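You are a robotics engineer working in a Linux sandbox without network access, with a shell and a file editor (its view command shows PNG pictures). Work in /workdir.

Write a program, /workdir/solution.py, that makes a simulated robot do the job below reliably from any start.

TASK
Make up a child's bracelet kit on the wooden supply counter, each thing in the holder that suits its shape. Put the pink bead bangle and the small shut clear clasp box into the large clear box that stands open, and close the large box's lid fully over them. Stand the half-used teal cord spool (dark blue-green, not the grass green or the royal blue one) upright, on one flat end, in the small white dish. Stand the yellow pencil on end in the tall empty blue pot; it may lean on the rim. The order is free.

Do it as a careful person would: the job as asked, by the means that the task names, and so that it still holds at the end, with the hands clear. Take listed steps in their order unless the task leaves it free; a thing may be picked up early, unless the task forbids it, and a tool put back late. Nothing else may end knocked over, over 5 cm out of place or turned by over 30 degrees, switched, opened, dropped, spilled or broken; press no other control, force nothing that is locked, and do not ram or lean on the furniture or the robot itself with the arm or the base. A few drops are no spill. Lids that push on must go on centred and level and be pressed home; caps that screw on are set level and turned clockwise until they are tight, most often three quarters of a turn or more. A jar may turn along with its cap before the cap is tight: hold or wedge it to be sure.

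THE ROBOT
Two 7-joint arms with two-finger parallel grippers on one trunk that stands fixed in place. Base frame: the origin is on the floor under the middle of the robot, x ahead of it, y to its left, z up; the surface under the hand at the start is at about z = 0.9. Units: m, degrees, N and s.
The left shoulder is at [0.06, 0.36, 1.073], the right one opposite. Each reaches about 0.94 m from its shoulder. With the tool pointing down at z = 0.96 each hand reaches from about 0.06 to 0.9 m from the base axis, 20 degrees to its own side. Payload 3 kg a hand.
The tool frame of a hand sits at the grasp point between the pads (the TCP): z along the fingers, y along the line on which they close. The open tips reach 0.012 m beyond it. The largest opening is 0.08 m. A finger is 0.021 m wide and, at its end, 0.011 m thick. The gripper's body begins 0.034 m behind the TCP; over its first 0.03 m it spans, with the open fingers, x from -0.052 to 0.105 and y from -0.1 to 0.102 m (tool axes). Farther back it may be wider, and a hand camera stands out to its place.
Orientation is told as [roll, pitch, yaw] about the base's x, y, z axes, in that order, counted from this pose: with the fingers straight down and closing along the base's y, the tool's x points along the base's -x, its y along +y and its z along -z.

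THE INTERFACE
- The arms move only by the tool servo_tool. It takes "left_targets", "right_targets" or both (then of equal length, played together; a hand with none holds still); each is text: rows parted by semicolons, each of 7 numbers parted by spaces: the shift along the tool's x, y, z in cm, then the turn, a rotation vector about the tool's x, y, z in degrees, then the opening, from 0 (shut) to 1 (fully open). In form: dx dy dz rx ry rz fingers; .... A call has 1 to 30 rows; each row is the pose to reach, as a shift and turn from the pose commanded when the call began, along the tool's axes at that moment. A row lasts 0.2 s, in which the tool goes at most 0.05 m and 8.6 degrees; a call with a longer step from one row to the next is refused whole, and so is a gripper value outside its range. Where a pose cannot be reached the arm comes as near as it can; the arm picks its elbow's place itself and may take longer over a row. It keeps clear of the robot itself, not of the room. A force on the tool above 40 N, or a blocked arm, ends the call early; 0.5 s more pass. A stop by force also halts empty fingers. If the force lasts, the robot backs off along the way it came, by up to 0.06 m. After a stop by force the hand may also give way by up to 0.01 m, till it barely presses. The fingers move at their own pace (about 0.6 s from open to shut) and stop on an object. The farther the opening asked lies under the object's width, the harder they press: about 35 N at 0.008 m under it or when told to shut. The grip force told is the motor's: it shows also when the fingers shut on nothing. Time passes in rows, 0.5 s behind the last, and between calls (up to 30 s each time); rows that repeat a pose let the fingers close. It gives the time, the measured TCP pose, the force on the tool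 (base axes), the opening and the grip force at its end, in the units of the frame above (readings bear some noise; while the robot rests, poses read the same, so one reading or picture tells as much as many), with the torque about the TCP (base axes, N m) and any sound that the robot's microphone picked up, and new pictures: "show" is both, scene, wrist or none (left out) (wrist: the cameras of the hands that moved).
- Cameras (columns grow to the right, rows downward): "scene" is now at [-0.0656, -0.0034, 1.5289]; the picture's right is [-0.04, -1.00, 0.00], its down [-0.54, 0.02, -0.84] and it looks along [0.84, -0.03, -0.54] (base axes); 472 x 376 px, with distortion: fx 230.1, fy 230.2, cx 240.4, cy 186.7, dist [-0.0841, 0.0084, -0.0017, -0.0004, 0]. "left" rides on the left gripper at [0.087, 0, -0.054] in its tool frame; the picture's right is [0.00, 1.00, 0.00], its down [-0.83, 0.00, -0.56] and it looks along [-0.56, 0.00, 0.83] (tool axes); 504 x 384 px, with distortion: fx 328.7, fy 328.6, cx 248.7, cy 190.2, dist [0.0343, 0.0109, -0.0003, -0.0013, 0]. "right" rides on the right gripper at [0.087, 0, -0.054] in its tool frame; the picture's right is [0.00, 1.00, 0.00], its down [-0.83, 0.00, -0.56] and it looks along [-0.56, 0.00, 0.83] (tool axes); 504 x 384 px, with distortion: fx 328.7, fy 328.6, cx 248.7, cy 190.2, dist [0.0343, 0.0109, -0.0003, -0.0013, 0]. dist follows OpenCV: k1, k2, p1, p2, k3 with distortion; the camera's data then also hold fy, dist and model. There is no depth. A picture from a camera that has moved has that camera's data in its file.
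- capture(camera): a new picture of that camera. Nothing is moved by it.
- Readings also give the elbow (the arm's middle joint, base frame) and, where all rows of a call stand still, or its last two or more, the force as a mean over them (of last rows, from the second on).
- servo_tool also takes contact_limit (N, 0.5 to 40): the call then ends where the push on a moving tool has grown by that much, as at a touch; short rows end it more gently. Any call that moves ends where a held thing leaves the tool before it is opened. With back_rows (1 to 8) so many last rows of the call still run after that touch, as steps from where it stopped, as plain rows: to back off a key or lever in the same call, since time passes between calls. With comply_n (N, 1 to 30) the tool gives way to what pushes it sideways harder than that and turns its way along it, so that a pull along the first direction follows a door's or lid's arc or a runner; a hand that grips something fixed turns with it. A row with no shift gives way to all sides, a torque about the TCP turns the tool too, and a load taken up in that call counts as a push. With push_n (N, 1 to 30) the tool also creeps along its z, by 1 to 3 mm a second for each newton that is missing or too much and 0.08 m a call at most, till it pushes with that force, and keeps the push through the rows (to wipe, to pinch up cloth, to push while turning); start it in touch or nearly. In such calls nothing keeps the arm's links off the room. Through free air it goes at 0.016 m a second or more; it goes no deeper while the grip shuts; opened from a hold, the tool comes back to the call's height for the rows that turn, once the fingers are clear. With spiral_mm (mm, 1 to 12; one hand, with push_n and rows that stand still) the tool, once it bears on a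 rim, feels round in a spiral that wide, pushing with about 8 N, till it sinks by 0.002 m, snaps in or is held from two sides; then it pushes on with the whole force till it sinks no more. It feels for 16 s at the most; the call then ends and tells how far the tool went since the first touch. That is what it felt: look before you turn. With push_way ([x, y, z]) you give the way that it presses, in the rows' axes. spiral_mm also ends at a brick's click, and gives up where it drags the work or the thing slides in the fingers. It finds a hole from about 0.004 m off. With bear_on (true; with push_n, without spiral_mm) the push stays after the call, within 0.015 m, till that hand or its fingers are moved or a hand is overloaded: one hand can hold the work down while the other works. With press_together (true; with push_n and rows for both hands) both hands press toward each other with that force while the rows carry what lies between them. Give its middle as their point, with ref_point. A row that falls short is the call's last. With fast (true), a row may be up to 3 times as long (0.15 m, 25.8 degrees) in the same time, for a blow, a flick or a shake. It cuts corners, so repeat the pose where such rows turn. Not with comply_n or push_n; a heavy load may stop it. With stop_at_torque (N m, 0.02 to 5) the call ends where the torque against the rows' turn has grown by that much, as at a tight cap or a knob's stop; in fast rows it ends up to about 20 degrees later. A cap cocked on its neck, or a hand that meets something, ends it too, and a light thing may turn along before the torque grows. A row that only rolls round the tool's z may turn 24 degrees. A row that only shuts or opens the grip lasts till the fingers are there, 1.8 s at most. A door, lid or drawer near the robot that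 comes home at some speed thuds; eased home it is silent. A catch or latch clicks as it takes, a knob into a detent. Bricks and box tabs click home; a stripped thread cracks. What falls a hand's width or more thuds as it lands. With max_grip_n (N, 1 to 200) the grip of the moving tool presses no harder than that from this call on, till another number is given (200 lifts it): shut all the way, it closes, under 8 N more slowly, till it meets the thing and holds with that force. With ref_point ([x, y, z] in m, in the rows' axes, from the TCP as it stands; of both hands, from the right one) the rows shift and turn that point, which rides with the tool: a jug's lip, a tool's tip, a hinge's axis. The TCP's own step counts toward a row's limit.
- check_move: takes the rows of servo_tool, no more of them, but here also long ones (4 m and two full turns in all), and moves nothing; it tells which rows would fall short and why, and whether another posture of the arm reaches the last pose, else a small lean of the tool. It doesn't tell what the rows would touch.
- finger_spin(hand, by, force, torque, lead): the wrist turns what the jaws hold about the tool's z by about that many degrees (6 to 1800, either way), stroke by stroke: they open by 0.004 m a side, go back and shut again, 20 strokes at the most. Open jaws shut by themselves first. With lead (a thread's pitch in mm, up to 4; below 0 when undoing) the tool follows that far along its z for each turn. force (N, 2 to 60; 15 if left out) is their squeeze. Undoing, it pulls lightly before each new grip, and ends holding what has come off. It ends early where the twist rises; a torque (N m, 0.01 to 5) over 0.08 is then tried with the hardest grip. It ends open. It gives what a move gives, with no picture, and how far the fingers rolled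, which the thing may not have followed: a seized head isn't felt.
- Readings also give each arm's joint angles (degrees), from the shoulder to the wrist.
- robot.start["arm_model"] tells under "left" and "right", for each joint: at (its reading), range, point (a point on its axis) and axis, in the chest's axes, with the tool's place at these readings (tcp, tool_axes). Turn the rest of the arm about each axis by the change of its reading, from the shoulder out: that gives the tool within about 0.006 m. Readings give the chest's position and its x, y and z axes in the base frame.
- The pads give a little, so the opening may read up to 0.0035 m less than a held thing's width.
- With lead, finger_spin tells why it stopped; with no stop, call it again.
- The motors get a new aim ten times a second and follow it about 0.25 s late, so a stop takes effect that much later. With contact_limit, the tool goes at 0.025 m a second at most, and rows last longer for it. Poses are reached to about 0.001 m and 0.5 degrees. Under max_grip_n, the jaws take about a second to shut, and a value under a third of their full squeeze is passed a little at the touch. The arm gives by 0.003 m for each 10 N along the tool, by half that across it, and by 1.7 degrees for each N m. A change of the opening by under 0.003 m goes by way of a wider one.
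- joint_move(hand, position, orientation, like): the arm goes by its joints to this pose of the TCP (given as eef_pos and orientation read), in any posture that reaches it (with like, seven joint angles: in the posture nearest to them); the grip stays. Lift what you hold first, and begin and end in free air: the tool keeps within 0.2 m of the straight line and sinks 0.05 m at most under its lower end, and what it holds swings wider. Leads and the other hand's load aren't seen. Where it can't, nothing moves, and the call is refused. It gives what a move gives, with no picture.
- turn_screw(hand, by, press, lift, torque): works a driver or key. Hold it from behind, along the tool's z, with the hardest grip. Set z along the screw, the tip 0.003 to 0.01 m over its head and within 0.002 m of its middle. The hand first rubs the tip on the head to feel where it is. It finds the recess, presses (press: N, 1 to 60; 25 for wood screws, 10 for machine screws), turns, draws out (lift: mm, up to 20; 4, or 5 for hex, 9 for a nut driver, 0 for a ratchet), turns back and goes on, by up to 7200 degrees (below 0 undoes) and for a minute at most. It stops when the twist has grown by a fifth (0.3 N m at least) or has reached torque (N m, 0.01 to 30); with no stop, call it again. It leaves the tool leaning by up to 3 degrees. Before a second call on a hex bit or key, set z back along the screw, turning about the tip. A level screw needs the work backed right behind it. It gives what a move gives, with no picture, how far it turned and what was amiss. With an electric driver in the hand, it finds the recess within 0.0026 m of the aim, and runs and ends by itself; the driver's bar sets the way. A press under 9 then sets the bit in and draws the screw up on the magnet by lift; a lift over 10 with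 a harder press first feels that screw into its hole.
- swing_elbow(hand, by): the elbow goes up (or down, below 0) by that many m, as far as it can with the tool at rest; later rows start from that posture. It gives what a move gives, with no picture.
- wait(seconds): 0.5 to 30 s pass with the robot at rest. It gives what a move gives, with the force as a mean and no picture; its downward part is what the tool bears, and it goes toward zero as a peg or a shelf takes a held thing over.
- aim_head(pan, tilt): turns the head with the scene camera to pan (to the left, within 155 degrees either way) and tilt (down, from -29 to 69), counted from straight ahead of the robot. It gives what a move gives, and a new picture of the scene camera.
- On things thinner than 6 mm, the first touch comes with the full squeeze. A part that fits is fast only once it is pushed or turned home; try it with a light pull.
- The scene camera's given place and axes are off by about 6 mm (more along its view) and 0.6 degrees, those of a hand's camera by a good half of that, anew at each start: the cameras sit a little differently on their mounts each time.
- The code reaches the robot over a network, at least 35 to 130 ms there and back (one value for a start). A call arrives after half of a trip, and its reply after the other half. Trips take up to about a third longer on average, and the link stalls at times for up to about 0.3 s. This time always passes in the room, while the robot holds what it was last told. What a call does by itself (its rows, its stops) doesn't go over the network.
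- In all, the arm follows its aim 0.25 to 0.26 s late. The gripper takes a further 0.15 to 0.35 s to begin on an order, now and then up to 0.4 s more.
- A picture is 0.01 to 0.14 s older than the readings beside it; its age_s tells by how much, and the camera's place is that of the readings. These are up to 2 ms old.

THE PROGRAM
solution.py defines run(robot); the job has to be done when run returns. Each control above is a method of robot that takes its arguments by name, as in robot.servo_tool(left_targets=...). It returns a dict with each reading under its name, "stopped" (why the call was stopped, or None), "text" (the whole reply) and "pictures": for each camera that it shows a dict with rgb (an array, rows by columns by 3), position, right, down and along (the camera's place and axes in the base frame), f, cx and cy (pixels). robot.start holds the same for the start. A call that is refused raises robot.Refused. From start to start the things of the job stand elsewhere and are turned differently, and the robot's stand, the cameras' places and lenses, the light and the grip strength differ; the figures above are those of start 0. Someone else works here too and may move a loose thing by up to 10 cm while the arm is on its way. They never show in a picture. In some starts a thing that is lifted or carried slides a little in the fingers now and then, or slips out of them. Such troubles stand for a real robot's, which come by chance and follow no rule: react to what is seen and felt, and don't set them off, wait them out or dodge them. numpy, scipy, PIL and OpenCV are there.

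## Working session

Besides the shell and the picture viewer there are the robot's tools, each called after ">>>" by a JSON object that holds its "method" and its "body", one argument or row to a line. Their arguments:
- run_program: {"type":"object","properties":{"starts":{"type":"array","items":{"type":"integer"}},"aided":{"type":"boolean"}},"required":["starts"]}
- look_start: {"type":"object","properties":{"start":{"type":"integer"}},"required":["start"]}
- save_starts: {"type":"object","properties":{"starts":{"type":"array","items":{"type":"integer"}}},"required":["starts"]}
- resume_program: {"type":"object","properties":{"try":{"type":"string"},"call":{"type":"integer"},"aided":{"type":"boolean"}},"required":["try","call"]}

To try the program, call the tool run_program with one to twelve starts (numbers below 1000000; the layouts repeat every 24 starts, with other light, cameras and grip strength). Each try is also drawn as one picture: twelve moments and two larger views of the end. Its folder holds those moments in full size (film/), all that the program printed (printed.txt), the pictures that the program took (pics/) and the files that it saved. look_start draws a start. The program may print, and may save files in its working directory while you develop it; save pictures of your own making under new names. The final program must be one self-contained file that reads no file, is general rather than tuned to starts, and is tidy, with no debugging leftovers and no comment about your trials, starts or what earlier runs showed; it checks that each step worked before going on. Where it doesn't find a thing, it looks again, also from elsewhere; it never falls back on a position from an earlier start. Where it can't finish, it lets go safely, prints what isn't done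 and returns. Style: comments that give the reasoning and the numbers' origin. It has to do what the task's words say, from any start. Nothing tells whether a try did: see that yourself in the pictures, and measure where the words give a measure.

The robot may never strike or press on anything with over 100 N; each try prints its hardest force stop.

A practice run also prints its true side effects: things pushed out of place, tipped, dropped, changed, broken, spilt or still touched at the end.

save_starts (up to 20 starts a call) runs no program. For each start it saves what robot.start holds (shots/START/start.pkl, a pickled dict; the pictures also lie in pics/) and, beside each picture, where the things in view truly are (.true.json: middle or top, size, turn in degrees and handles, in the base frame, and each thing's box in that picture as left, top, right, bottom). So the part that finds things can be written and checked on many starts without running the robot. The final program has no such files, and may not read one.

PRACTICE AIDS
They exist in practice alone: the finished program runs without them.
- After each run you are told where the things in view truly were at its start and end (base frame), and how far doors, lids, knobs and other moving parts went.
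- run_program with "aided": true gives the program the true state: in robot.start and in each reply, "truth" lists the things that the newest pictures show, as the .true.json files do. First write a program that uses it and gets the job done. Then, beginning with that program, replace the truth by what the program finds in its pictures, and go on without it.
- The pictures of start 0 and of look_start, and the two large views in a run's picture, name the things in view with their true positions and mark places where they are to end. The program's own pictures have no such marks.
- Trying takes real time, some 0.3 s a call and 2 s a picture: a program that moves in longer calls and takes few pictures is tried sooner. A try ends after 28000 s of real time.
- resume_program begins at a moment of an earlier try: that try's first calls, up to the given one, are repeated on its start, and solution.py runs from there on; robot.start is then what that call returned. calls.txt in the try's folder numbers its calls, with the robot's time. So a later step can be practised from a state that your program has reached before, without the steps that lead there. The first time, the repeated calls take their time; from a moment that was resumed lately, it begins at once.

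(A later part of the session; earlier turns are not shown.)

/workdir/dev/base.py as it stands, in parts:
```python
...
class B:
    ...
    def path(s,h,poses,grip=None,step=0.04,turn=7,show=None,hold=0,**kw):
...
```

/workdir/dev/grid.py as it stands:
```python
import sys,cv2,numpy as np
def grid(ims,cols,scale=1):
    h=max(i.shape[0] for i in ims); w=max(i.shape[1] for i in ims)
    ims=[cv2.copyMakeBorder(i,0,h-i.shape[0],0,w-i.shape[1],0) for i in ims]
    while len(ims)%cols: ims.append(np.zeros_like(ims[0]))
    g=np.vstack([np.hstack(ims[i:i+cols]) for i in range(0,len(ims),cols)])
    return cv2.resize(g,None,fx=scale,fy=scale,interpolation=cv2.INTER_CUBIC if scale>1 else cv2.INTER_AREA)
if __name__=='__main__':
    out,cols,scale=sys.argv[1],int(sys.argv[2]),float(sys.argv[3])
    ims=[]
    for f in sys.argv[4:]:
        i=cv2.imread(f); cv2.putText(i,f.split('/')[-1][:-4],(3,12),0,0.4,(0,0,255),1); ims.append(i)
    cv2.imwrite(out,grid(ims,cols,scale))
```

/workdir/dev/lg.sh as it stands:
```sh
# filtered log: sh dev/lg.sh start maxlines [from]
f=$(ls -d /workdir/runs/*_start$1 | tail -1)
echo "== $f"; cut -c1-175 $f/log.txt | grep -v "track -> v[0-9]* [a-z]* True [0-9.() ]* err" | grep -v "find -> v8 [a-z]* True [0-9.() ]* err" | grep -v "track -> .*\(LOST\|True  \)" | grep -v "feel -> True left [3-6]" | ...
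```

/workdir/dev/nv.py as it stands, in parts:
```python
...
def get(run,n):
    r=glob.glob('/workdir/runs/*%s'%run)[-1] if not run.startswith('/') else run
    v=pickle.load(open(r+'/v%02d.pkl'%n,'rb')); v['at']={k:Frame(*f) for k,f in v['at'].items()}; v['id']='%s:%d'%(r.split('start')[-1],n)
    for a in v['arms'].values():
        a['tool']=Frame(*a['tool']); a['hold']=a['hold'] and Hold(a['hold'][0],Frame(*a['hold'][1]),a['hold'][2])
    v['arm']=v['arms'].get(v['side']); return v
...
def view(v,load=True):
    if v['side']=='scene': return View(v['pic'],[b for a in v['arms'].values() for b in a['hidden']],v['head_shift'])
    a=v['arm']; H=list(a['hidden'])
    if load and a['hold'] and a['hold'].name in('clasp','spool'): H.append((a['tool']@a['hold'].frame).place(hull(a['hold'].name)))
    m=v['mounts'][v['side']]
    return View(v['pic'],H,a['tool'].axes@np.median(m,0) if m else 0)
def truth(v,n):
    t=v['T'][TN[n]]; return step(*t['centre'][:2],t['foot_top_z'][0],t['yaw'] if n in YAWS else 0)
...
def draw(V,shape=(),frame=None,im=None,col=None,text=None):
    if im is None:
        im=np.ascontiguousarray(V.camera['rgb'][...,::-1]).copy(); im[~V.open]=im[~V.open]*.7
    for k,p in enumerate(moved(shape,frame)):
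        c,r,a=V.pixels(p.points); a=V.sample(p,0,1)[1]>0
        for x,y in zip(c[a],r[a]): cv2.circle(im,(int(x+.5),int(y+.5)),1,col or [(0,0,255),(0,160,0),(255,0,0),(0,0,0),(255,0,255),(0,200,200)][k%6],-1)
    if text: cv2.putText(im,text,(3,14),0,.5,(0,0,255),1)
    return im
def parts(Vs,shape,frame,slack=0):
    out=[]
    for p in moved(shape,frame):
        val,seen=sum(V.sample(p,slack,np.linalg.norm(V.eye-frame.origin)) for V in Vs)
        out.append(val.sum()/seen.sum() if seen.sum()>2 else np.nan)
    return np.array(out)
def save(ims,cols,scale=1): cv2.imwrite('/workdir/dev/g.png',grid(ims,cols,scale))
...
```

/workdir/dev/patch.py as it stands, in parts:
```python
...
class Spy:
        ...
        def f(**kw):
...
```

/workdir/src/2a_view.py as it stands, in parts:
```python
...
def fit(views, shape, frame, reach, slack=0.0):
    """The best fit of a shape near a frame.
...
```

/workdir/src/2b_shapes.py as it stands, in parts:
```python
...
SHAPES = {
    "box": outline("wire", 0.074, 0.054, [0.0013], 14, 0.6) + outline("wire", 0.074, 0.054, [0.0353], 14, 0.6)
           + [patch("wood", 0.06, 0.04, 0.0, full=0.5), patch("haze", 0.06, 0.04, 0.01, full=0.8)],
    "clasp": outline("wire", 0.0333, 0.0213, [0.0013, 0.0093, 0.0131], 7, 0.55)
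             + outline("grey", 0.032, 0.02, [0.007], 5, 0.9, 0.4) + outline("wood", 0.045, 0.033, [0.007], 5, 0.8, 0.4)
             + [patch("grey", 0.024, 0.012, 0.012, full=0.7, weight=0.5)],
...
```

```bash
cd /workdir && sh dev/lg.sh 117 60; sh dev/lg.sh 132 32
```

```text
== /workdir/runs/021_start117
 19  26   chart -> lid None head [  2.817 -12.043   0.   ] 1.07(0.95) jar [0.848 0.212] bottle [ 0.871 -0.335] lamp [ 0.941 -0.71 ] cpu 21
 19  26   survey 
 36  67     find -> v16 box False 0.72(1.01) 0.55(1.01) 0.52(1.01) 0.47(1.00) 0.43(1.01) 0.38(1.01) LOST 
 36  67     find -> v16 dish True 0.91(1.01) err 2 1 °0 tilt 0/0 
 36  67     find -> v16 pot True 1.03(1.00) err 1 -1 °0 tilt 0/0 
 36  67     find -> v16 clasp True 1.04(1.01) err -1 -1 °1 tilt 0/0 
 36  67     find -> v16 bangle True 1.09(1.01) err 0 -2 °0 tilt 0/0 
 36  67     find -> v16 spool True 1.01(1.00) err 2 2 °0 tilt 0/0 
 36  67     find -> v16 pencil True 0.17(0.97) 0.17(0.97) 0.87(1.01) err -1 -3 °-4 tilt 0/0 
 36  67    chart -> lid None head [  0.099 -12.939   0.   ] 1.07(0.95) jar [0.848 0.212] bottle [ 0.871 -0.335] lamp [ 0.941 -0.71 ] cpu 13
 36  67   survey 
 53 101     find -> v24 box False 0.72(1.02) 0.63(0.90) 0.48(0.97) 0.43(1.01) 0.41(1.01) 0.39(1.01) LOST 
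 53 101     find -> v24 dish True 1.07(1.01) err 1 -2 °0 tilt 0/0 
 53 101     find -> v24 pot True 1.07(0.97) err 3 -2 °0 tilt 0/0 
 53 101     find -> v24 clasp True 0.92(1.01) err -3 0 °-1 tilt 0/0 
 53 101     find -> v24 bangle True 1.04(1.01) err 1 -2 °0 tilt 0/0 
 53 101     find -> v24 spool True 1.01(1.01) err 3 -0 °0 tilt 0/0 
 53 101     find -> v24 pencil True 0.18(0.97) 0.17(0.97) 0.95(1.01) err 3 -3 °-1 tilt 0/0 
 53 101    chart -> lid None head [  2.834 -14.114   0.   ] 1.07(0.95) jar [0.848 0.212] bottle [ 0.871 -0.335] lamp [ 0.941 -0.71 ] cpu 14
 53 101  bring -> !! clasp NOT DONE cpu 28
 53 101   survey 
 70 134     find -> v32 box False 0.73(1.02) 0.56(1.01) 0.45(1.01) 0.43(1.01) 0.40(1.01) 0.35(1.01) LOST 
 70 134     find -> v32 dish True 0.94(1.01) err 1 -0 °0 tilt 0/0 
 70 134     find -> v32 pot True 1.07(0.98) err 4 0 °0 tilt 0/0 
 70 134     find -> v32 clasp True 0.98(1.01) err -2 -0 °-2 tilt 0/0 
 70 134     find -> v32 bangle True 1.09(1.01) err -2 -2 °0 tilt 0/0 
 70 134     find -> v32 spool True 0.96(1.01) err 0 1 °0 tilt 0/0 
 70 134     find -> v32 pencil True 0.21(0.97) 0.17(0.97) 0.92(1.01) err 3 -1 °-1 tilt 0/0 
 70 134    chart -> lid None head [  3.183 -11.795   0.   ] 1.07(0.95) jar [0.848 0.212] bottle [ 0.871 -0.335] lamp [ 0.941 -0.71 ] cpu 14
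 70 134   survey 
 87 168     find -> v40 box False 0.74(1.01) 0.51(1.01) 0.50(1.01) 0.47(1.01) 0.45(1.01) 0.44(1.01) LOST 
 87 168     find -> v40 dish True 0.92(1.01) err 1 1 °0 tilt 0/0 
 87 168     find -> v40 pot True 1.03(1.00) err 2 -1 °0 tilt 0/0 
 87 168     find -> v40 clasp True 1.05(1.01) err -2 -1 °1 tilt 0/0 
 87 168     find -> v40 bangle True 1.09(1.01) err -1 -2 °0 tilt 0/0 
 87 168     find -> v40 spool True 1.01(1.00) err 2 1 °0 tilt 0/0 
 87 168     find -> v40 pencil True 0.17(0.97) 0.17(0.97) 0.88(1.01) err 0 -3 °-4 tilt 0/0 
 87 168    chart -> lid None head [ -0.668 -10.76    0.   ] 1.07(0.95) jar [0.848 0.212] bottle [ 0.871 -0.335] lamp [ 0.941 -0.71 ] cpu 14
 87 168  bring -> !! bangle NOT DONE cpu 29
 88 168   choose -> spool left  [  0.842   0.026   0.944 -15.     -5.694 -21.25 ] 
 94 194    feel -> False left 0.5 mm 
101 204   land [  0.734   0.166   0.948  36.     12.931 -17.798] 
108 216   choose -> pencil left  [  0.564  -0.005   0.916 -58.595  20.484  12.506] 
109 223    ~~ card box [0.72, -0.118, 0.918] [0.719, -0.122, 0.918] 101.0 0
114 230     ~~ card box [0.719, -0.122, 0.919] [0.715, -0.122, 0.927] 101.0 10
117 237    ~~ card box [0.715, -0.122, 0.927] [0.719, -0.122, 0.918] 101.0 0
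123 247   land [  0.568   0.332   1.047 -87.125 -66.158 -17.158] 
124 254    feel -> False left 0.7 mm 
125 259    feel -> True left 17.2 mm 
129 264   seek pencil
132 267     find -> v49 pencil False 0.62(0.97) 1.09(0.97) LOST 
135 270     find -> v50 pencil False 0.59(0.97) 1.11(0.97) LOST 
135 270     find -> v50 pencil True 0.66(1.00) 1.09(0.97) 1.11(0.97) 1.04(1.00) err -3 -7 °-50 tilt 79/93 
135 270   survey 
153 295     find -> v58 box False 0.76(1.02) 0.53(0.96) 0.44(1.01) 0.42(1.01) 0.40(1.01) 0.39(1.01) LOST 
153 295     find -> v58 dish True 1.03(1.00) err 2 1 °0 tilt 0/0 
153 295     find -> v58 pot True 1.06(0.97) err 3 -2 °0 tilt 0/0 
153 295     find -> v58 clasp True 0.93(1.01) err -1 -0 °-1 tilt 0/0 
153 295     find -> v58 bangle True 1.05(1.01) err 1 -2 °0 tilt 0/0 
153 295    chart -> lid None head [  0.838 -11.056   0.   ] 1.05(0.95) jar [0.848 0.212] bottle [ 0.871 -0.335] lamp [ 0.941 -0.71 ] cpu 9
== /workdir/runs/021_start132
 20  25   choose -> clasp right  [ 0.562 -0.124  0.913 91.657  0.     0.   ] cpu 11
 34  80   land [ 0.815 -0.196  0.915 63.907  0.     0.   ] 
 47 113    feel -> False left 0.3 mm 
 48 117     ~~ card box [0.808, -0.189, 0.918] [0.821, -0.191, 0.918] -12.0 0
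 48 117     ~~ clasp box [0.816, -0.194, 0.906] [0.838, -0.199, 0.906] -115.0 0
 48 117    feel -> True left 19.9 mm 
 51 120   make_room -> room -0.012 
 52 120   choose -> bangle right  [  0.552  -0.394   0.915 135.      7.071   7.071] cpu 26
 67 176   land [ 0.814 -0.206  0.94  64.065 -2.747 -1.871] 
 69 183    feel -> False left 0.3 mm 
 74 190  swing_lid 10
 77 194   read_lid -> v19 True 102 1.24(0.95) 1.24(0.95) true 101.0 
 78 199   feel -> False left 0.5 mm 
 80 209   SOUND heard: thud
 81 214   feel -> True left 14.4 mm 
 88 223   read_lid -> v20 True 0 1.41(0.97) 1.41(0.97) true -0.0 
 88 223  swing_lid -> pressed True lid 0 
 90 228   choose -> spool left  [   0.45     0.129    0.944 -105.       0.       0.   ] 
 96 239    feel -> False left 0.2 mm 
103 249   land [   0.73     0.041    0.948 -108.       0.       0.   ] 
110 262   choose -> pencil left  [  0.513   0.211   0.916 -75.144 -23.198  -6.153] 
123 286   read_hold -> v27 1.05(0.85) slide [16. -0. 16.] turn [ 1. 21. -0.] !! err 0 20 °3 tilt 80/79 
126 289   read_hold -> v28 1.17(0.95) slide [4. 3. 5.] turn [-2.  6. -3.] err 4 2 °9 tilt 64/58 
129 291   read_hold -> v29 1.21(0.90) slide [4. 3. 5.] turn [-2.  6. -3.] err 4 4 °13 tilt 79/73 
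131 293   land [  0.66    0.223   1.05  -92.013  49.296   1.971] 
132 299    feel -> False left 0.3 mm 
137 310   seek pencil
140 315     find -> v31 pencil False 0.63(0.97) 1.11(0.97) LOST 
143 318     find -> v32 pencil False 0.32(0.97) 0.17(0.97) 0.96(0.51) 0.98(0.51) LOST 
143 318     find -> v32 pencil False 0.49(1.00) 1.11(0.97) 0.17(0.97) 0.51(1.00) 0.45(1.00) 0.44(1.00) 0.41(1.00) LOST 
146 327     find -> v33 pencil False 0.41(0.97) 1.11(0.97) LOST 
146 327     find -> v33 pencil True 0.51(1.01) 1.11(0.97) 0.17(0.97) 1.11(0.97) 1.11(1.00) err -0 -2 °1 tilt 48/49 
```

View /workdir/runs/021_start117/film.png

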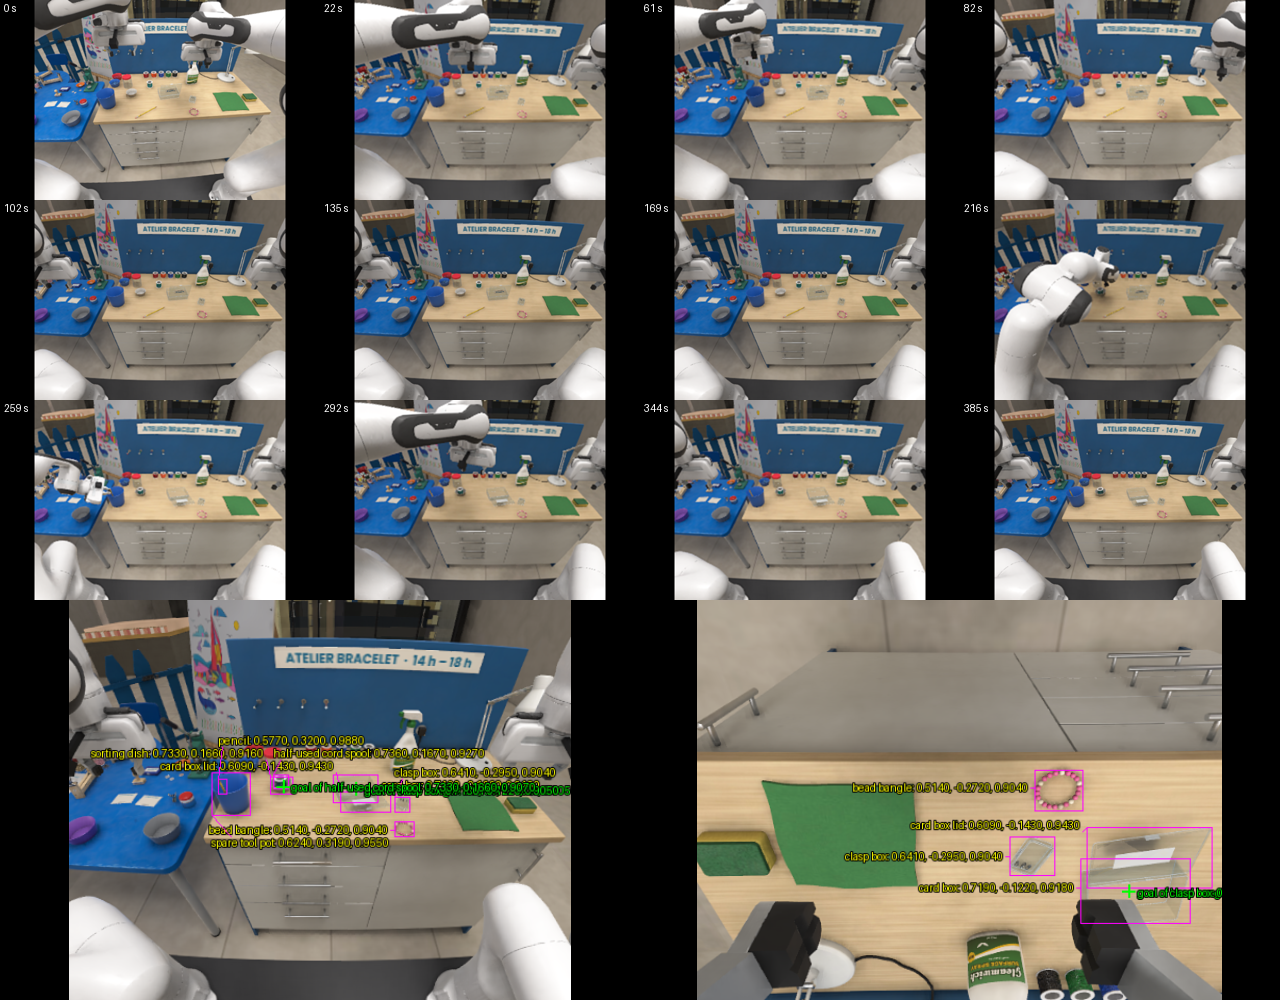

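```bash
cd /workdir && cat src/2a_view.py src/2b_shapes.py
```

```text
# ----------------------------------------------------------------------------- pictures

COLOURS = ("wood", "grey", "pink", "yellow", "teal", "green", "blue", "red", "dark", "haze",
           "not pink", "not yellow", "not blue", "not red")
LINES, WAYS = ("wire", "streak", "edge"), 8     # lines are sorted into this many directions
CHANNEL = ({name: i for i, name in enumerate(COLOURS)}
           | {name: len(COLOURS) + i * WAYS for i, name in enumerate(LINES)})
TURNS = np.float32([(np.cos(a), np.sin(a)) for a in np.arange(WAYS) * np.pi / WAYS])
UNSEEN = 0.25                             # what a hidden point counts: more than a miss, less than a hit


def ramp(value, zero, one):
    return np.clip((value - zero) / (one - zero), 0, 1)


def smooth(image, sigma):
    return cv2.GaussianBlur(image, (0, 0), sigma)


def slope(image, dx, dy):
    return cv2.Sobel(image, cv2.CV_32F, dx, dy) / (8 if dx + dy == 1 else 4)


def ridges(image, sigma):
    """For each direction, how much each pixel lies on a bright line of about this half width."""
    image = smooth(image, sigma)
    xx, xy, yy = (slope(image, *order) * sigma ** 2 for order in ((2, 0), (1, 1), (0, 2)))
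    bends = [(c * c * xx + 2 * c * s * xy + s * s * yy, s * s * xx - 2 * c * s * xy + c * c * yy) for c, s in TURNS]
    return [1 - np.exp(-np.maximum(-across - np.abs(along) - 0.004, 0) / 0.02) for along, across in bends]


def channels(rgb, pixel):
    """How much each pixel, which spans this many m, is of each colour and of each kind of line.

    Colours are logarithms of ratios, counted from the counter's wood in the same picture:
    that takes out the exposure, the colour cast and most of the shade.
    """
    red, light, blue = np.log(rgb.astype(np.float32) + 8).transpose(2, 0, 1)
    u, v = smooth(red - light, 0.7), smooth(blue - light, 0.7)
    woody = (0.02 < u) & (u < 0.35) & (-0.5 < v) & (v < -0.17) & (light > 4.2)
    wood = [np.median(c[woody]) for c in (u, v, light)] if woody.mean() > 0.02 else (0.14, -0.27, 5.2)
    u, v, light = u - wood[0], v - wood[1], light - wood[2]
    haze = v - u                          # white and clear things are bluer than wood; its grain is not
    lit = ramp(light, -2.2, -1.8)
    found = {
        "wood": ramp(np.hypot(u, v), 0.2, 0.1) * ramp(light, -1.1, -0.8),
        "grey": ramp(haze, 0.1, 0.2) * ramp(np.hypot(u + 0.11, v - 0.2), 0.24, 0.15) * ramp(light, -1.1, -0.8),
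        "pink": ramp(u, 0.12, 0.28) * ramp(v, 0.12, 0.25) * ramp(u - v, 0.55, 0.35) * lit,
        "yellow": ramp(v, -0.12, -0.35) * ramp(np.abs(u), 0.3, 0.18) * lit,
        "teal": ramp(u, -0.28, -0.48) * ramp(v, -0.06, 0.06) * ramp(v, 0.5, 0.36) * lit,
        "green": ramp(u, -0.25, -0.45) * ramp(v, 0.02, -0.1) * lit,
        "blue": ramp(v, 0.38, 0.55) * ramp(u, -0.1, -0.25) * lit,
        "red": ramp(u - v, 0.3, 0.55) * ramp(v, 0.05, 0.2) * lit,
        "dark": ramp(light, -0.9, -1.3),
        "haze": ramp(smooth(haze, 1.5), 0.015, 0.05) * ramp(haze, 0.5, 0.4)}
    planes = [1 - found[name[4:]] if name.startswith("not ") else found[name] for name in COLOURS]

    # The rims of the clear boxes show as pale wires 1.5 mm wide, and a far pencil as a streak
    # that is yellower than its ground; other things have edges.
    planes += ridges(haze + 0.5 * light, np.clip(0.0006 / pixel, 1.0, 2.2)) + ridges(-0.5 * v, 1.0)
    steps = [(slope(c, 1, 0), slope(c, 0, 1)) for c in (smooth(0.6 * light, 1.0), smooth(u, 0.8), smooth(v, 0.8))]
    edges = [sum(np.abs(c * y - s * x) - np.abs(c * x + s * y) for x, y in steps) for c, s in TURNS]
    return planes + [1 - np.exp(-np.maximum(e - 0.008, 0) / 0.05) for e in edges]


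class View:
    """A picture made ready to try shapes on.

    hidden: bodies (their corners) that block the view.  shift: how far the camera is known
    to sit from its given place.
    """

    def __init__(self, picture, hidden=(), shift=0.0):
        self.camera, self.eye = picture, np.asarray(picture["position"], float) + shift
        self.axes = np.array([picture["right"], picture["down"], picture["along"]], float)
        self.distance = max(self.eye[2] - TABLE - 0.02, 0.05) / max(-self.axes[2, 2], 0.5)
        covered = np.zeros(picture["rgb"].shape[:2], np.uint8)
        for body in hidden:
            column, row, ahead = self.pixels(body)
            if ahead.sum() > 2:
                hull = cv2.convexHull(np.column_stack([column, row])[ahead].astype(np.int32))
                cv2.fillConvexPoly(covered, hull, 1)
        self.open = cv2.dilate(covered, np.ones((9, 9))) == 0
        self.open[[0, -1]] = self.open[:, [0, -1]] = False
        # Each level has half the size of the last and keeps the best value round each pixel,
        # so that a shape which is laid on only roughly still meets its lines.
        planes = channels(picture["rgb"], self.distance / picture["f"])
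        planes = [(255 * plane * self.open).astype(np.uint8) for plane in planes]
        self.levels = []
        for _ in range(5):
            self.levels.append(np.array(planes))
            planes = [cv2.dilate(plane, np.ones((3, 3)))[::2, ::2] for plane in planes]

    def pixels(self, points):
        """Columns and rows of points, and whether they lie ahead of the camera."""
        x, y, z = (np.float32(self.axes) @ np.float32(points - self.eye).reshape(-1, 3).T).reshape(3, *points.shape[:-1])
        ahead, z = z > 0.01, np.maximum(z, 0.01)
        x, y = x / z, y / z
        # The lens's formula holds only within the picture; its skew terms are under a pixel.
        square = np.minimum(x * x + y * y, 2.5)
        f, cx, cy, k1, k2 = np.float32([*(self.camera[key] for key in ("f", "cx", "cy")), *self.camera["dist"][:2]])
        scale = f * (1 + k1 * square + k2 * square * square)
        return cx + scale * x, cy + scale * y, ahead

    def sample(self, part, slack, distance):
        """A part's channel at its points, and which of them are seen.

        A miss by slack (m) is forgiven, counted at this distance from the camera.
        """
        level = int(np.clip(np.round(np.log2(slack * self.camera["f"] / distance + 1e-9)), 0, len(self.levels) - 1))
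        column, row, seen = self.pixels(part.points)
        index = CHANNEL[part.channel]
        if part.tangents is not None:
            to_column, to_row, _ = self.pixels(part.points + 0.002 * part.tangents)
            index += np.round(np.arctan2(to_row - row, to_column - column) * (WAYS / np.pi)).astype(int) % WAYS
        if part.normals is not None:
            seen &= np.einsum("...i,...i->...", self.eye - part.points, part.normals) > 0
        row, column = (np.clip(v + 0.5, 0, size - 1).astype(int) for v, size in zip((row, column), self.open.shape))
        seen &= self.open[row, column]
        return np.float32([self.levels[level][index, row >> level, column >> level] * seen / 255, seen])


# -------------------------------------------------------------------- fitting of shapes

# A shape is a list of parts: points of a thing at which a channel should show, at a mean of
# "full" in a plain view.  Points on lines have tangents; those seen from one side have normals.
Part = namedtuple("Part", "channel points full weight tangents normals", defaults=(1.0, 1.0, None, None))
# match: how well what is seen of a shape agrees, about 1 in a plain view.  shown: how much of
# it is seen, from 0.3 for nothing to 1.
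Fit = namedtuple("Fit", "frame match shown")


def moved(shape, frame):
    """A shape set into another frame, or into a stack of frames at once."""
    def turned(vectors):
        return None if vectors is None else vectors @ np.swapaxes(frame.axes, -1, -2)
    return [part._replace(points=np.expand_dims(frame.origin, -2) + turned(part.points),
                          tangents=turned(part.tangents), normals=turned(part.normals)) for part in shape]


def rating(shape, tallies):
    """A shape's score and the most that a plain view of the same points would give.

    tallies: for each part, its value and its sightings per point.  The mean over the parts
    is a geometric one, so that no part can make up for a missing one; nor does a part gain
    much beyond its full value.
    """
    total = 0.0
    for part, (value, seen) in zip(shape, tallies):
        means = (np.array([value / part.full, seen]) + 0.1 * UNSEEN) / (seen + 0.1)
        total += part.weight * np.log(0.035 + 1.7 * np.tanh(means / 1.5))
    return np.exp(total / sum(part.weight for part in shape))


def rate(views, shape, frames, slack=0.0):
    """The rating of a shape at a frame, or at each of a stack of frames."""
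    distances = [np.linalg.norm(view.eye - frames.origin.reshape(-1, 3).mean(0)) for view in views]
    return rating(shape, [sum(view.sample(part, slack, d) for view, d in zip(views, distances)).mean(-1)
                          for part in moved(shape, frames)])


def best_of(views, shape, frames, slack):
    """The number of the frame in a list at which a shape fits best, and that fit."""
    scores, shown = rate(views, shape, Frame(*map(np.array, zip(*frames))), slack)
    k = int(np.argmax(scores))
    return k, Fit(frames[k], scores[k] / shown[k], shown[k])


def fit(views, shape, frame, reach, slack=0.0):
    """The best fit of a shape near a frame.

    reach: how far it may be shifted along (m) and turned about (degrees) its own axes.
    The best of many random tries breed the next ones, which scatter less and less.
    """
    views = [view for view in views if rate([view], shape, frame)[1] > 0.38]
    if not views:
        return Fit(frame, 0.0, 0.0)
    # Views from different places disagree by some 2 mm.
    slack = max(slack, 0.002 * (len(views) > 1))
    random, reach = np.random.default_rng(0), np.asarray(reach, float)
    size = max(np.linalg.norm(part.points, axis=1).max() for part in shape)
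    span = max(reach[:3].max(), 0.5 * size * np.radians(reach[3:].max()))
    count = 40 * 2 ** np.count_nonzero(reach)
    tries, scatter = random.uniform(-1, 1, (2 * count, 6)), 0.3
    while True:
        moves = tries * reach
        frames = Frame(frame.place(moves[:, :3]), frame.axes @ Rotation.from_rotvec(moves[:, 3:], True).as_matrix())
        scores, shown = rate(views, shape, frames, max(0.7 * scatter * span, slack))
        best = np.argsort(-scores)[:count // 10]
        if scatter * span < 0.0004:
            k = best[0]
            return Fit(Frame(frames.origin[k], frames.axes[k]), scores[k] / shown[k], shown[k])
        scatter *= 0.62
        children = np.repeat(tries[best], 9, 0)
        tries = np.vstack([tries[best], np.clip(children + random.normal(0, scatter, children.shape), -1, 1)])


CELL = 0.005


def ground(area, edge=0):
    """A grid of points on the counter between two corners, and edge cells more all round."""
    xs, ys = (np.arange(a - edge * CELL, b + edge * CELL, CELL) for a, b in area.T)
    return np.stack(np.meshgrid(xs, ys, [TABLE], indexing="ij"), -1)[:, :, 0]


def search(views, shape, area, yaws):
    """The best few fits of a shape that stands anywhere in an area of the counter.

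    Each channel is charted from above once for each height and direction; a part's tally at
    all places is then a sum of shifted charts.  The peaks are fitted closely.
    """
    edge = int(max(np.hypot(*part.points[:, :2].T).max() for part in shape) / CELL) + 2
    grid = ground(area, edge)
    rows, columns = np.subtract(grid.shape[:2], 2 * edge)

    @functools.cache
    def chart(channel, height, tangent, normal):
        part = Part(channel, grid + height * UP, 1, 1, tangent and np.array(tangent), normal and np.array(normal))
        return sum(view.sample(part, CELL, view.distance) for view in views)

    def tally(part):
        total = 0.0
        for k, point in enumerate(part.points):
            i, j = edge + np.round(point[:2] / CELL).astype(int)
            ways = (v if v is None else tuple(np.round(1.6 * v[k])) for v in (part.tangents, part.normals))
            total += chart(part.channel, round(point[2] / CELL) * CELL, *ways)[:, i:i + rows, j:j + columns]
        return total / len(part.points)

    scores = np.array([rating(shape, map(tally, moved(shape, step(yaw=yaw))))[0] for yaw in yaws])
    tops = maximum_filter(scores, (len(yaws) // 2 + 1, 7, 7), mode=("wrap", "nearest", "nearest"))
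    peaks = np.argwhere((scores == tops) & (scores > 0.75 * scores.max()))
    fits = [fit(views, shape, step(*grid[i + edge, j + edge], yaws[k]), [0.009, 0.009, 0, 0, 0, 12 * (len(yaws) > 1)])
            for k, i, j in peaks[np.argsort(-scores[tuple(peaks.T)])[:6]]]
    return sorted(fits, key=lambda f: -f.match * f.shown)

# ------------------------------------------------------------------- how the things look

def rings(channel, radii, z, count=24, full=1.0, weight=1.0, facing=None):
    """Level circles.  facing: they are seen only from within this angle of straight outward."""
    points = np.vstack([circle(r, h, count) for r, h in np.broadcast(radii, z)])
    out = np.tile(circle(1.0, 0.0, count), (len(points) // count, 1))
    return Part(channel, points, full, weight, np.cross(UP, out) if channel in LINES else None,
                None if facing is None else out * np.cos(np.radians(facing)) + UP * np.sin(np.radians(facing)))


def outline(channel, x, y, heights, count, full=1.0, weight=1.0):
    """Rectangles with these half sizes: a part for each pair of sides."""
    along = [line((0.005 - x, s * y, z), (x - 0.005, s * y, z), count) for s in (1, -1) for z in heights]
    across = [line((s * x, 0.005 - y, z), (s * x, y - 0.005, z), count) for s in (1, -1) for z in heights]
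    return [Part(channel, np.vstack(sides), full, weight, np.tile(way, (len(sides) * count, 1)) if channel in LINES else None)
            for sides, way in ((along, np.eye(3)[0]), (across, np.eye(3)[1]))]


def patch(channel, x, y, z, count=4, full=1.0, weight=1.0):
    points = [(a, b, z) for a in np.linspace(-x, x, count) for b in np.linspace(-y, y, count)]
    return Part(channel, np.array(points), full, weight)


def stroke(channel, a, b, count, full=1.0, weight=1.0):
    """A straight line and its mirror image in y."""
    sides = [line(a, b, count) * [1, s, 1] for s in (1, -1)]
    tangents = np.repeat([unit(side[-1] - side[0]) for side in sides], count, 0)
    return Part(channel, np.vstack(sides), full, weight, tangents if channel in LINES else None)


# The outline of the dark fingertips at full opening, in the tool's frame.
FINGERTIPS = [stroke("edge", (0.0063, 0.042, 0.0116), (0.0063, 0.0482, 0.0116), 10),
              stroke("edge", (0.0063, 0.0502, 0.0096), (0.0063, 0.0502, -0.0019), 10),
              stroke("edge", (0.0033, 0.0487, -0.0039), (-0.0073, 0.0487, -0.0039), 10),
              stroke("edge", (-0.0103, 0.043, -0.0039), (-0.0103, 0.0467, -0.0039), 10),
              stroke("dark", (0.0063, 0.042, 0.0096), (0.0063, 0.0487, 0.0096), 4),
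              stroke("dark", (0.0063, 0.0487, 0.0096), (0.0063, 0.0487, -0.0019), 4)]

# Each thing in its own frame, which lies on its support under its middle.  The sizes were
# fitted to close pictures.
SHAPES = {
    "box": outline("wire", 0.074, 0.054, [0.0013], 14, 0.6) + outline("wire", 0.074, 0.054, [0.0353], 14, 0.6)
           + [patch("wood", 0.06, 0.04, 0.0, full=0.5), patch("haze", 0.06, 0.04, 0.01, full=0.8)],
    "clasp": outline("wire", 0.0333, 0.0213, [0.0013, 0.0093, 0.0131], 7, 0.55)
             + outline("grey", 0.032, 0.02, [0.007], 5, 0.9, 0.4) + outline("wood", 0.045, 0.033, [0.007], 5, 0.8, 0.4)
             + [patch("grey", 0.024, 0.012, 0.012, full=0.7, weight=0.5)],
    "bangle": [rings("pink", RING_R, 0.004, 40, 0.7, 2), rings("not pink", [0.021, 0.037], 0.004),
               rings("wood", 0.01, 0.0, 8, 0.7, 0.5)],
    # Only its cord tells the teal spool from the others; that shows under the flange from aside.
    "spool": [rings("teal", 0.02, [0.012, 0.02], 16, 0.8, 2, -14), rings("grey", 0.02, SPOOL_H, 16),
              rings("edge", 0.0242, SPOOL_H, full=0.7), rings("edge", 0.0154, SPOOL_H, 16, 0.7, 0.5),
              rings("edge", 0.0235, 0.002, full=0.6, weight=0.5, facing=-20)],
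    "dish": [rings("edge", 0.0413, 0.0336, 36, 0.7, 2), rings("grey", [0.012, 0.028, 0.038], 0.0336, 16),
             rings("wood", 0.047, 0.0336, full=0.7), rings("wood", 0.042, 0.0, 16, 0.9, 0.5, -20)],
    "pencil": [stroke("yellow", (-0.058, 0.001, 0.005), (0.07, 0.001, 0.005), 16, 0.9, 2),
               stroke("edge", (-0.058, 0.0038, 0.004), (0.07, 0.0038, 0.004), 12, 0.7),
               stroke("not yellow", (-0.058, 0.009, 0.004), (0.07, 0.009, 0.004), 8),
               stroke("not blue", (-0.058, 0.009, 0.004), (0.07, 0.009, 0.004), 8),
               stroke("grey", (-0.074, 0.001, 0.005), (-0.065, 0.001, 0.005), 4, 0.8, 0.5),
               stroke("yellow", (-0.061, 0.001, 0.005), (-0.053, 0.001, 0.005), 4, 0.9, 0.5),
               stroke("yellow", (0.065, 0.001, 0.005), (0.073, 0.001, 0.005), 4, 0.9, 0.5),
               stroke("not yellow", (0.077, 0.002, 0.004), (0.087, 0.002, 0.004), 4, 0.9, 0.5),
               stroke("wood", (0.089, 0.001, 0.004), (0.097, 0.001, 0.004), 4, 0.8, 0.5)],
    "pot": [rings("blue", [0.025, 0.053, 0.047, 0.041], [POT_H, POT_H, 0.06, 0.01], 16, weight=2),
            rings("edge", 0.058, POT_H, 36, 0.8), rings("edge", 0.0455, 0.0, 24, 0.8, facing=-15),
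            rings("wood", 0.055, 0.0, full=0.8, facing=-20)],
    "jar": [rings("red", [0.012, 0.028], 0.1, 12, weight=2), rings("edge", 0.034, 0.1, full=0.7),
            rings("not red", 0.044, 0.1, full=0.7), rings("haze", 0.033, [0.015, 0.05], 16, 0.8, facing=-25),
            rings("wood", 0.043, 0.0, full=0.8, facing=-25)],
    # The spray bottle by its green label, and the lamp by its foot.
    "bottle": [stroke("edge", (-0.027, 0, 0.095), (-0.022, 0.036, 0.095), 8, 0.8),
               stroke("edge", (-0.025, 0, 0.004), (-0.02, 0.036, 0.004), 8, 0.8),
               stroke("edge", (-0.02, 0.04, 0.015), (-0.02, 0.04, 0.09), 8, 0.8),
               stroke("green", (-0.026, 0.005, 0.012), (-0.022, 0.033, 0.088), 12, 0.5),
               stroke("grey", (-0.022, 0.033, 0.103), (-0.012, 0.005, 0.17), 8),
               stroke("wood", (-0.038, 0, 0), (-0.034, 0.05, 0), 6)],
    "lamp": [rings("grey", [0.03, 0.055, 0.077], 0.015, 16, 0.9, 2), rings("edge", 0.085, 0.012, 36, 0.5),
             rings("wood", 0.1, 0.005, full=0.7)],
}
# Things in the hand, where no wood need be round them.  The pencil is seen by the head's camera.
HELD = {"clasp": [part for part in SHAPES["clasp"] if part.channel != "wood"],
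        "bangle": [rings("pink", [RING_R - 0.002, RING_R + 0.002], 0.004, 40, 0.7, 2), rings("not pink", [0.021, 0.037], 0.004)],
        "spool": [rings("teal", 0.02, [0.007, 0.02, 0.032], 16, 0.8, 2, -14), *SHAPES["spool"][1:]],
        "pencil": [stroke("streak", (-0.01, 0, 0.004), (0.065, 0, 0.004), 16, 0.7)]}
# The spool as it looks on its side, where its x points up, and how it then lies on the counter.
LYING_SPOOL = [stroke("teal", (0.019, 0.006, 0.012), (0.019, 0.006, 0.034), 6, 0.9, 2),
               *(rings("edge", 0.0242, z, full=0.6, facing=0) for z in (0.001, SPOOL_H - 0.001)),
               stroke("edge", (0.004, 0.02, 0.008), (0.004, 0.02, 0.038), 6, 0.6)]
ON_ITS_SIDE = Frame(np.array([SPOOL_H / 2, 0, SPOOL_R]), rot(y=-90))
# The large lid in its hinge's frame: its sides, the label at its middle and its free edge.
LID = (moved([outline("wire", 0.0735, 0.054, [LID_T], 12, 0.5)[1], *outline("edge", 0.0397, 0.018, [LID_T], 8, 0.45, 0.5),
              patch("grey", 0.034, 0.013, LID_T, full=0.7)], step(y=-0.056))
       + moved([stroke("wire", (-0.068, 0, LID_T), (0.068, 0, LID_T), 12, 0.5)], step(y=-0.1105)))
# The upper half of the pencil, along x from its foot, as it looks from any side.
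SHAFT = [Part("yellow", line((0.09, 0, 0), (0.142, 0, 0), 16), 0.9, 2),
         Part("not yellow", np.vstack([circle(0.014, x, 6)[:, ::-1] for x in (0.09, 0.11, 0.13)]), 0.8)]
# The turns at which a thing is looked for; which side of the box has the lid is told later.
YAWS = {"box": range(0, 180, 6), "clasp": range(0, 180, 12), "pencil": range(0, 360, 6), "bottle": range(-80, 100, 20)}
```

```bash
cd /workdir && cat > /tmp/t3.py <<'E'
import sys; sys.path.insert(0,'/workdir/dev')
from nv import *
for r in sorted(glob.glob('/workdir/runs/0[12][0179]_start*')):
    if not os.path.exists(r+'/v08.pkl') or '01[01]' in r or int(r.split('/')[-1][:3])<17: continue
    vs=[get(r,n) for n in range(1,8)]; v8=get(r,8)
    for v in vs: v['mounts']=v8['mounts']
    Vs=[view(v) for v in vs]
    t=truth(v8,'box'); f=fit(Vs,SHAPES['box'],t,[.01,.01,0,0,0,4])
    print(r[-12:],'%.2f'%f.match,parts(Vs,SHAPES['box'],f.frame),round(t.yaw))
    if '117' in r:
        ims=[]
        for V in Vs[:4]+Vs[6:]:
            ims+=[draw(V),]
        ims.append(draw(Vs[2],SHAPES['box'],f.frame))
        save(ims,3,1)
E
OMP_NUM_THREADS=1 python3 /tmp/t3.py
```

```text
017_start100 1.00 [0.575 0.477 0.496 0.53  0.891 0.937] 162
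017_start101 0.96 [0.452 0.44  0.486 0.608 0.983 0.785] -57
017_start107 1.05 [0.667 0.42  0.584 0.616 0.962 0.955] -89
017_start108 1.01 [0.403 0.572 0.481 0.646 1.    0.934] -12
/017_start96 1.14 [0.579 0.627 0.626 0.767 0.952 0.965] -170
/017_start97 0.82 [0.304 0.298 0.437 0.432 0.879 0.956] 95
/017_start98 1.12 [0.304 0.496 0.403 0.701 0.859 0.99 ] 25
/017_start99 0.97 [0.481 0.463 0.476 0.595 0.97  0.786] -49
019_start102 0.94 [0.458 0.525 0.282 0.67  0.976 0.951] -179
019_start103 1.11 [0.588 0.376 0.669 0.434 0.977 0.905] -66
019_start104 1.02 [0.306 0.443 0.421 0.515 0.926 0.937] -5
019_start105 1.02 [0.606 0.475 0.49  0.585 0.859 0.968] 92
019_start106 0.96 [0.38  0.377 0.371 0.437 0.923 0.987] 29
020_start104 1.03 [0.296 0.481 0.327 0.519 0.95  0.938] -5
020_start112 1.05 [0.447 0.554 0.524 0.601 0.949 0.999] -7
020_start113 1.05 [0.303 0.499 0.455 0.506 0.938 0.974] -15
020_start114 1.15 [0.7   0.552 0.638 0.709 0.973 0.982] -110
020_start115 1.11 [0.436 0.562 0.502 0.595 0.945 0.944] -109
021_start116 1.14 [0.416 0.482 0.364 0.584 0.916 0.975] 47
021_start117 0.78 [0.299 0.234 0.254 0.383 0.881 0.967] 98
021_start118 1.11 [0.583 0.62  0.559 0.653 0.96  0.903] -53
021_start119 1.10 [0.491 0.395 0.608 0.599 0.89  0.996] -83
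021_start131 0.93 [0.499 0.374 0.47  0.438 0.985 0.919] -89
021_start132 1.06 [0.548 0.62  0.488 0.669 1.    0.927] -12
```

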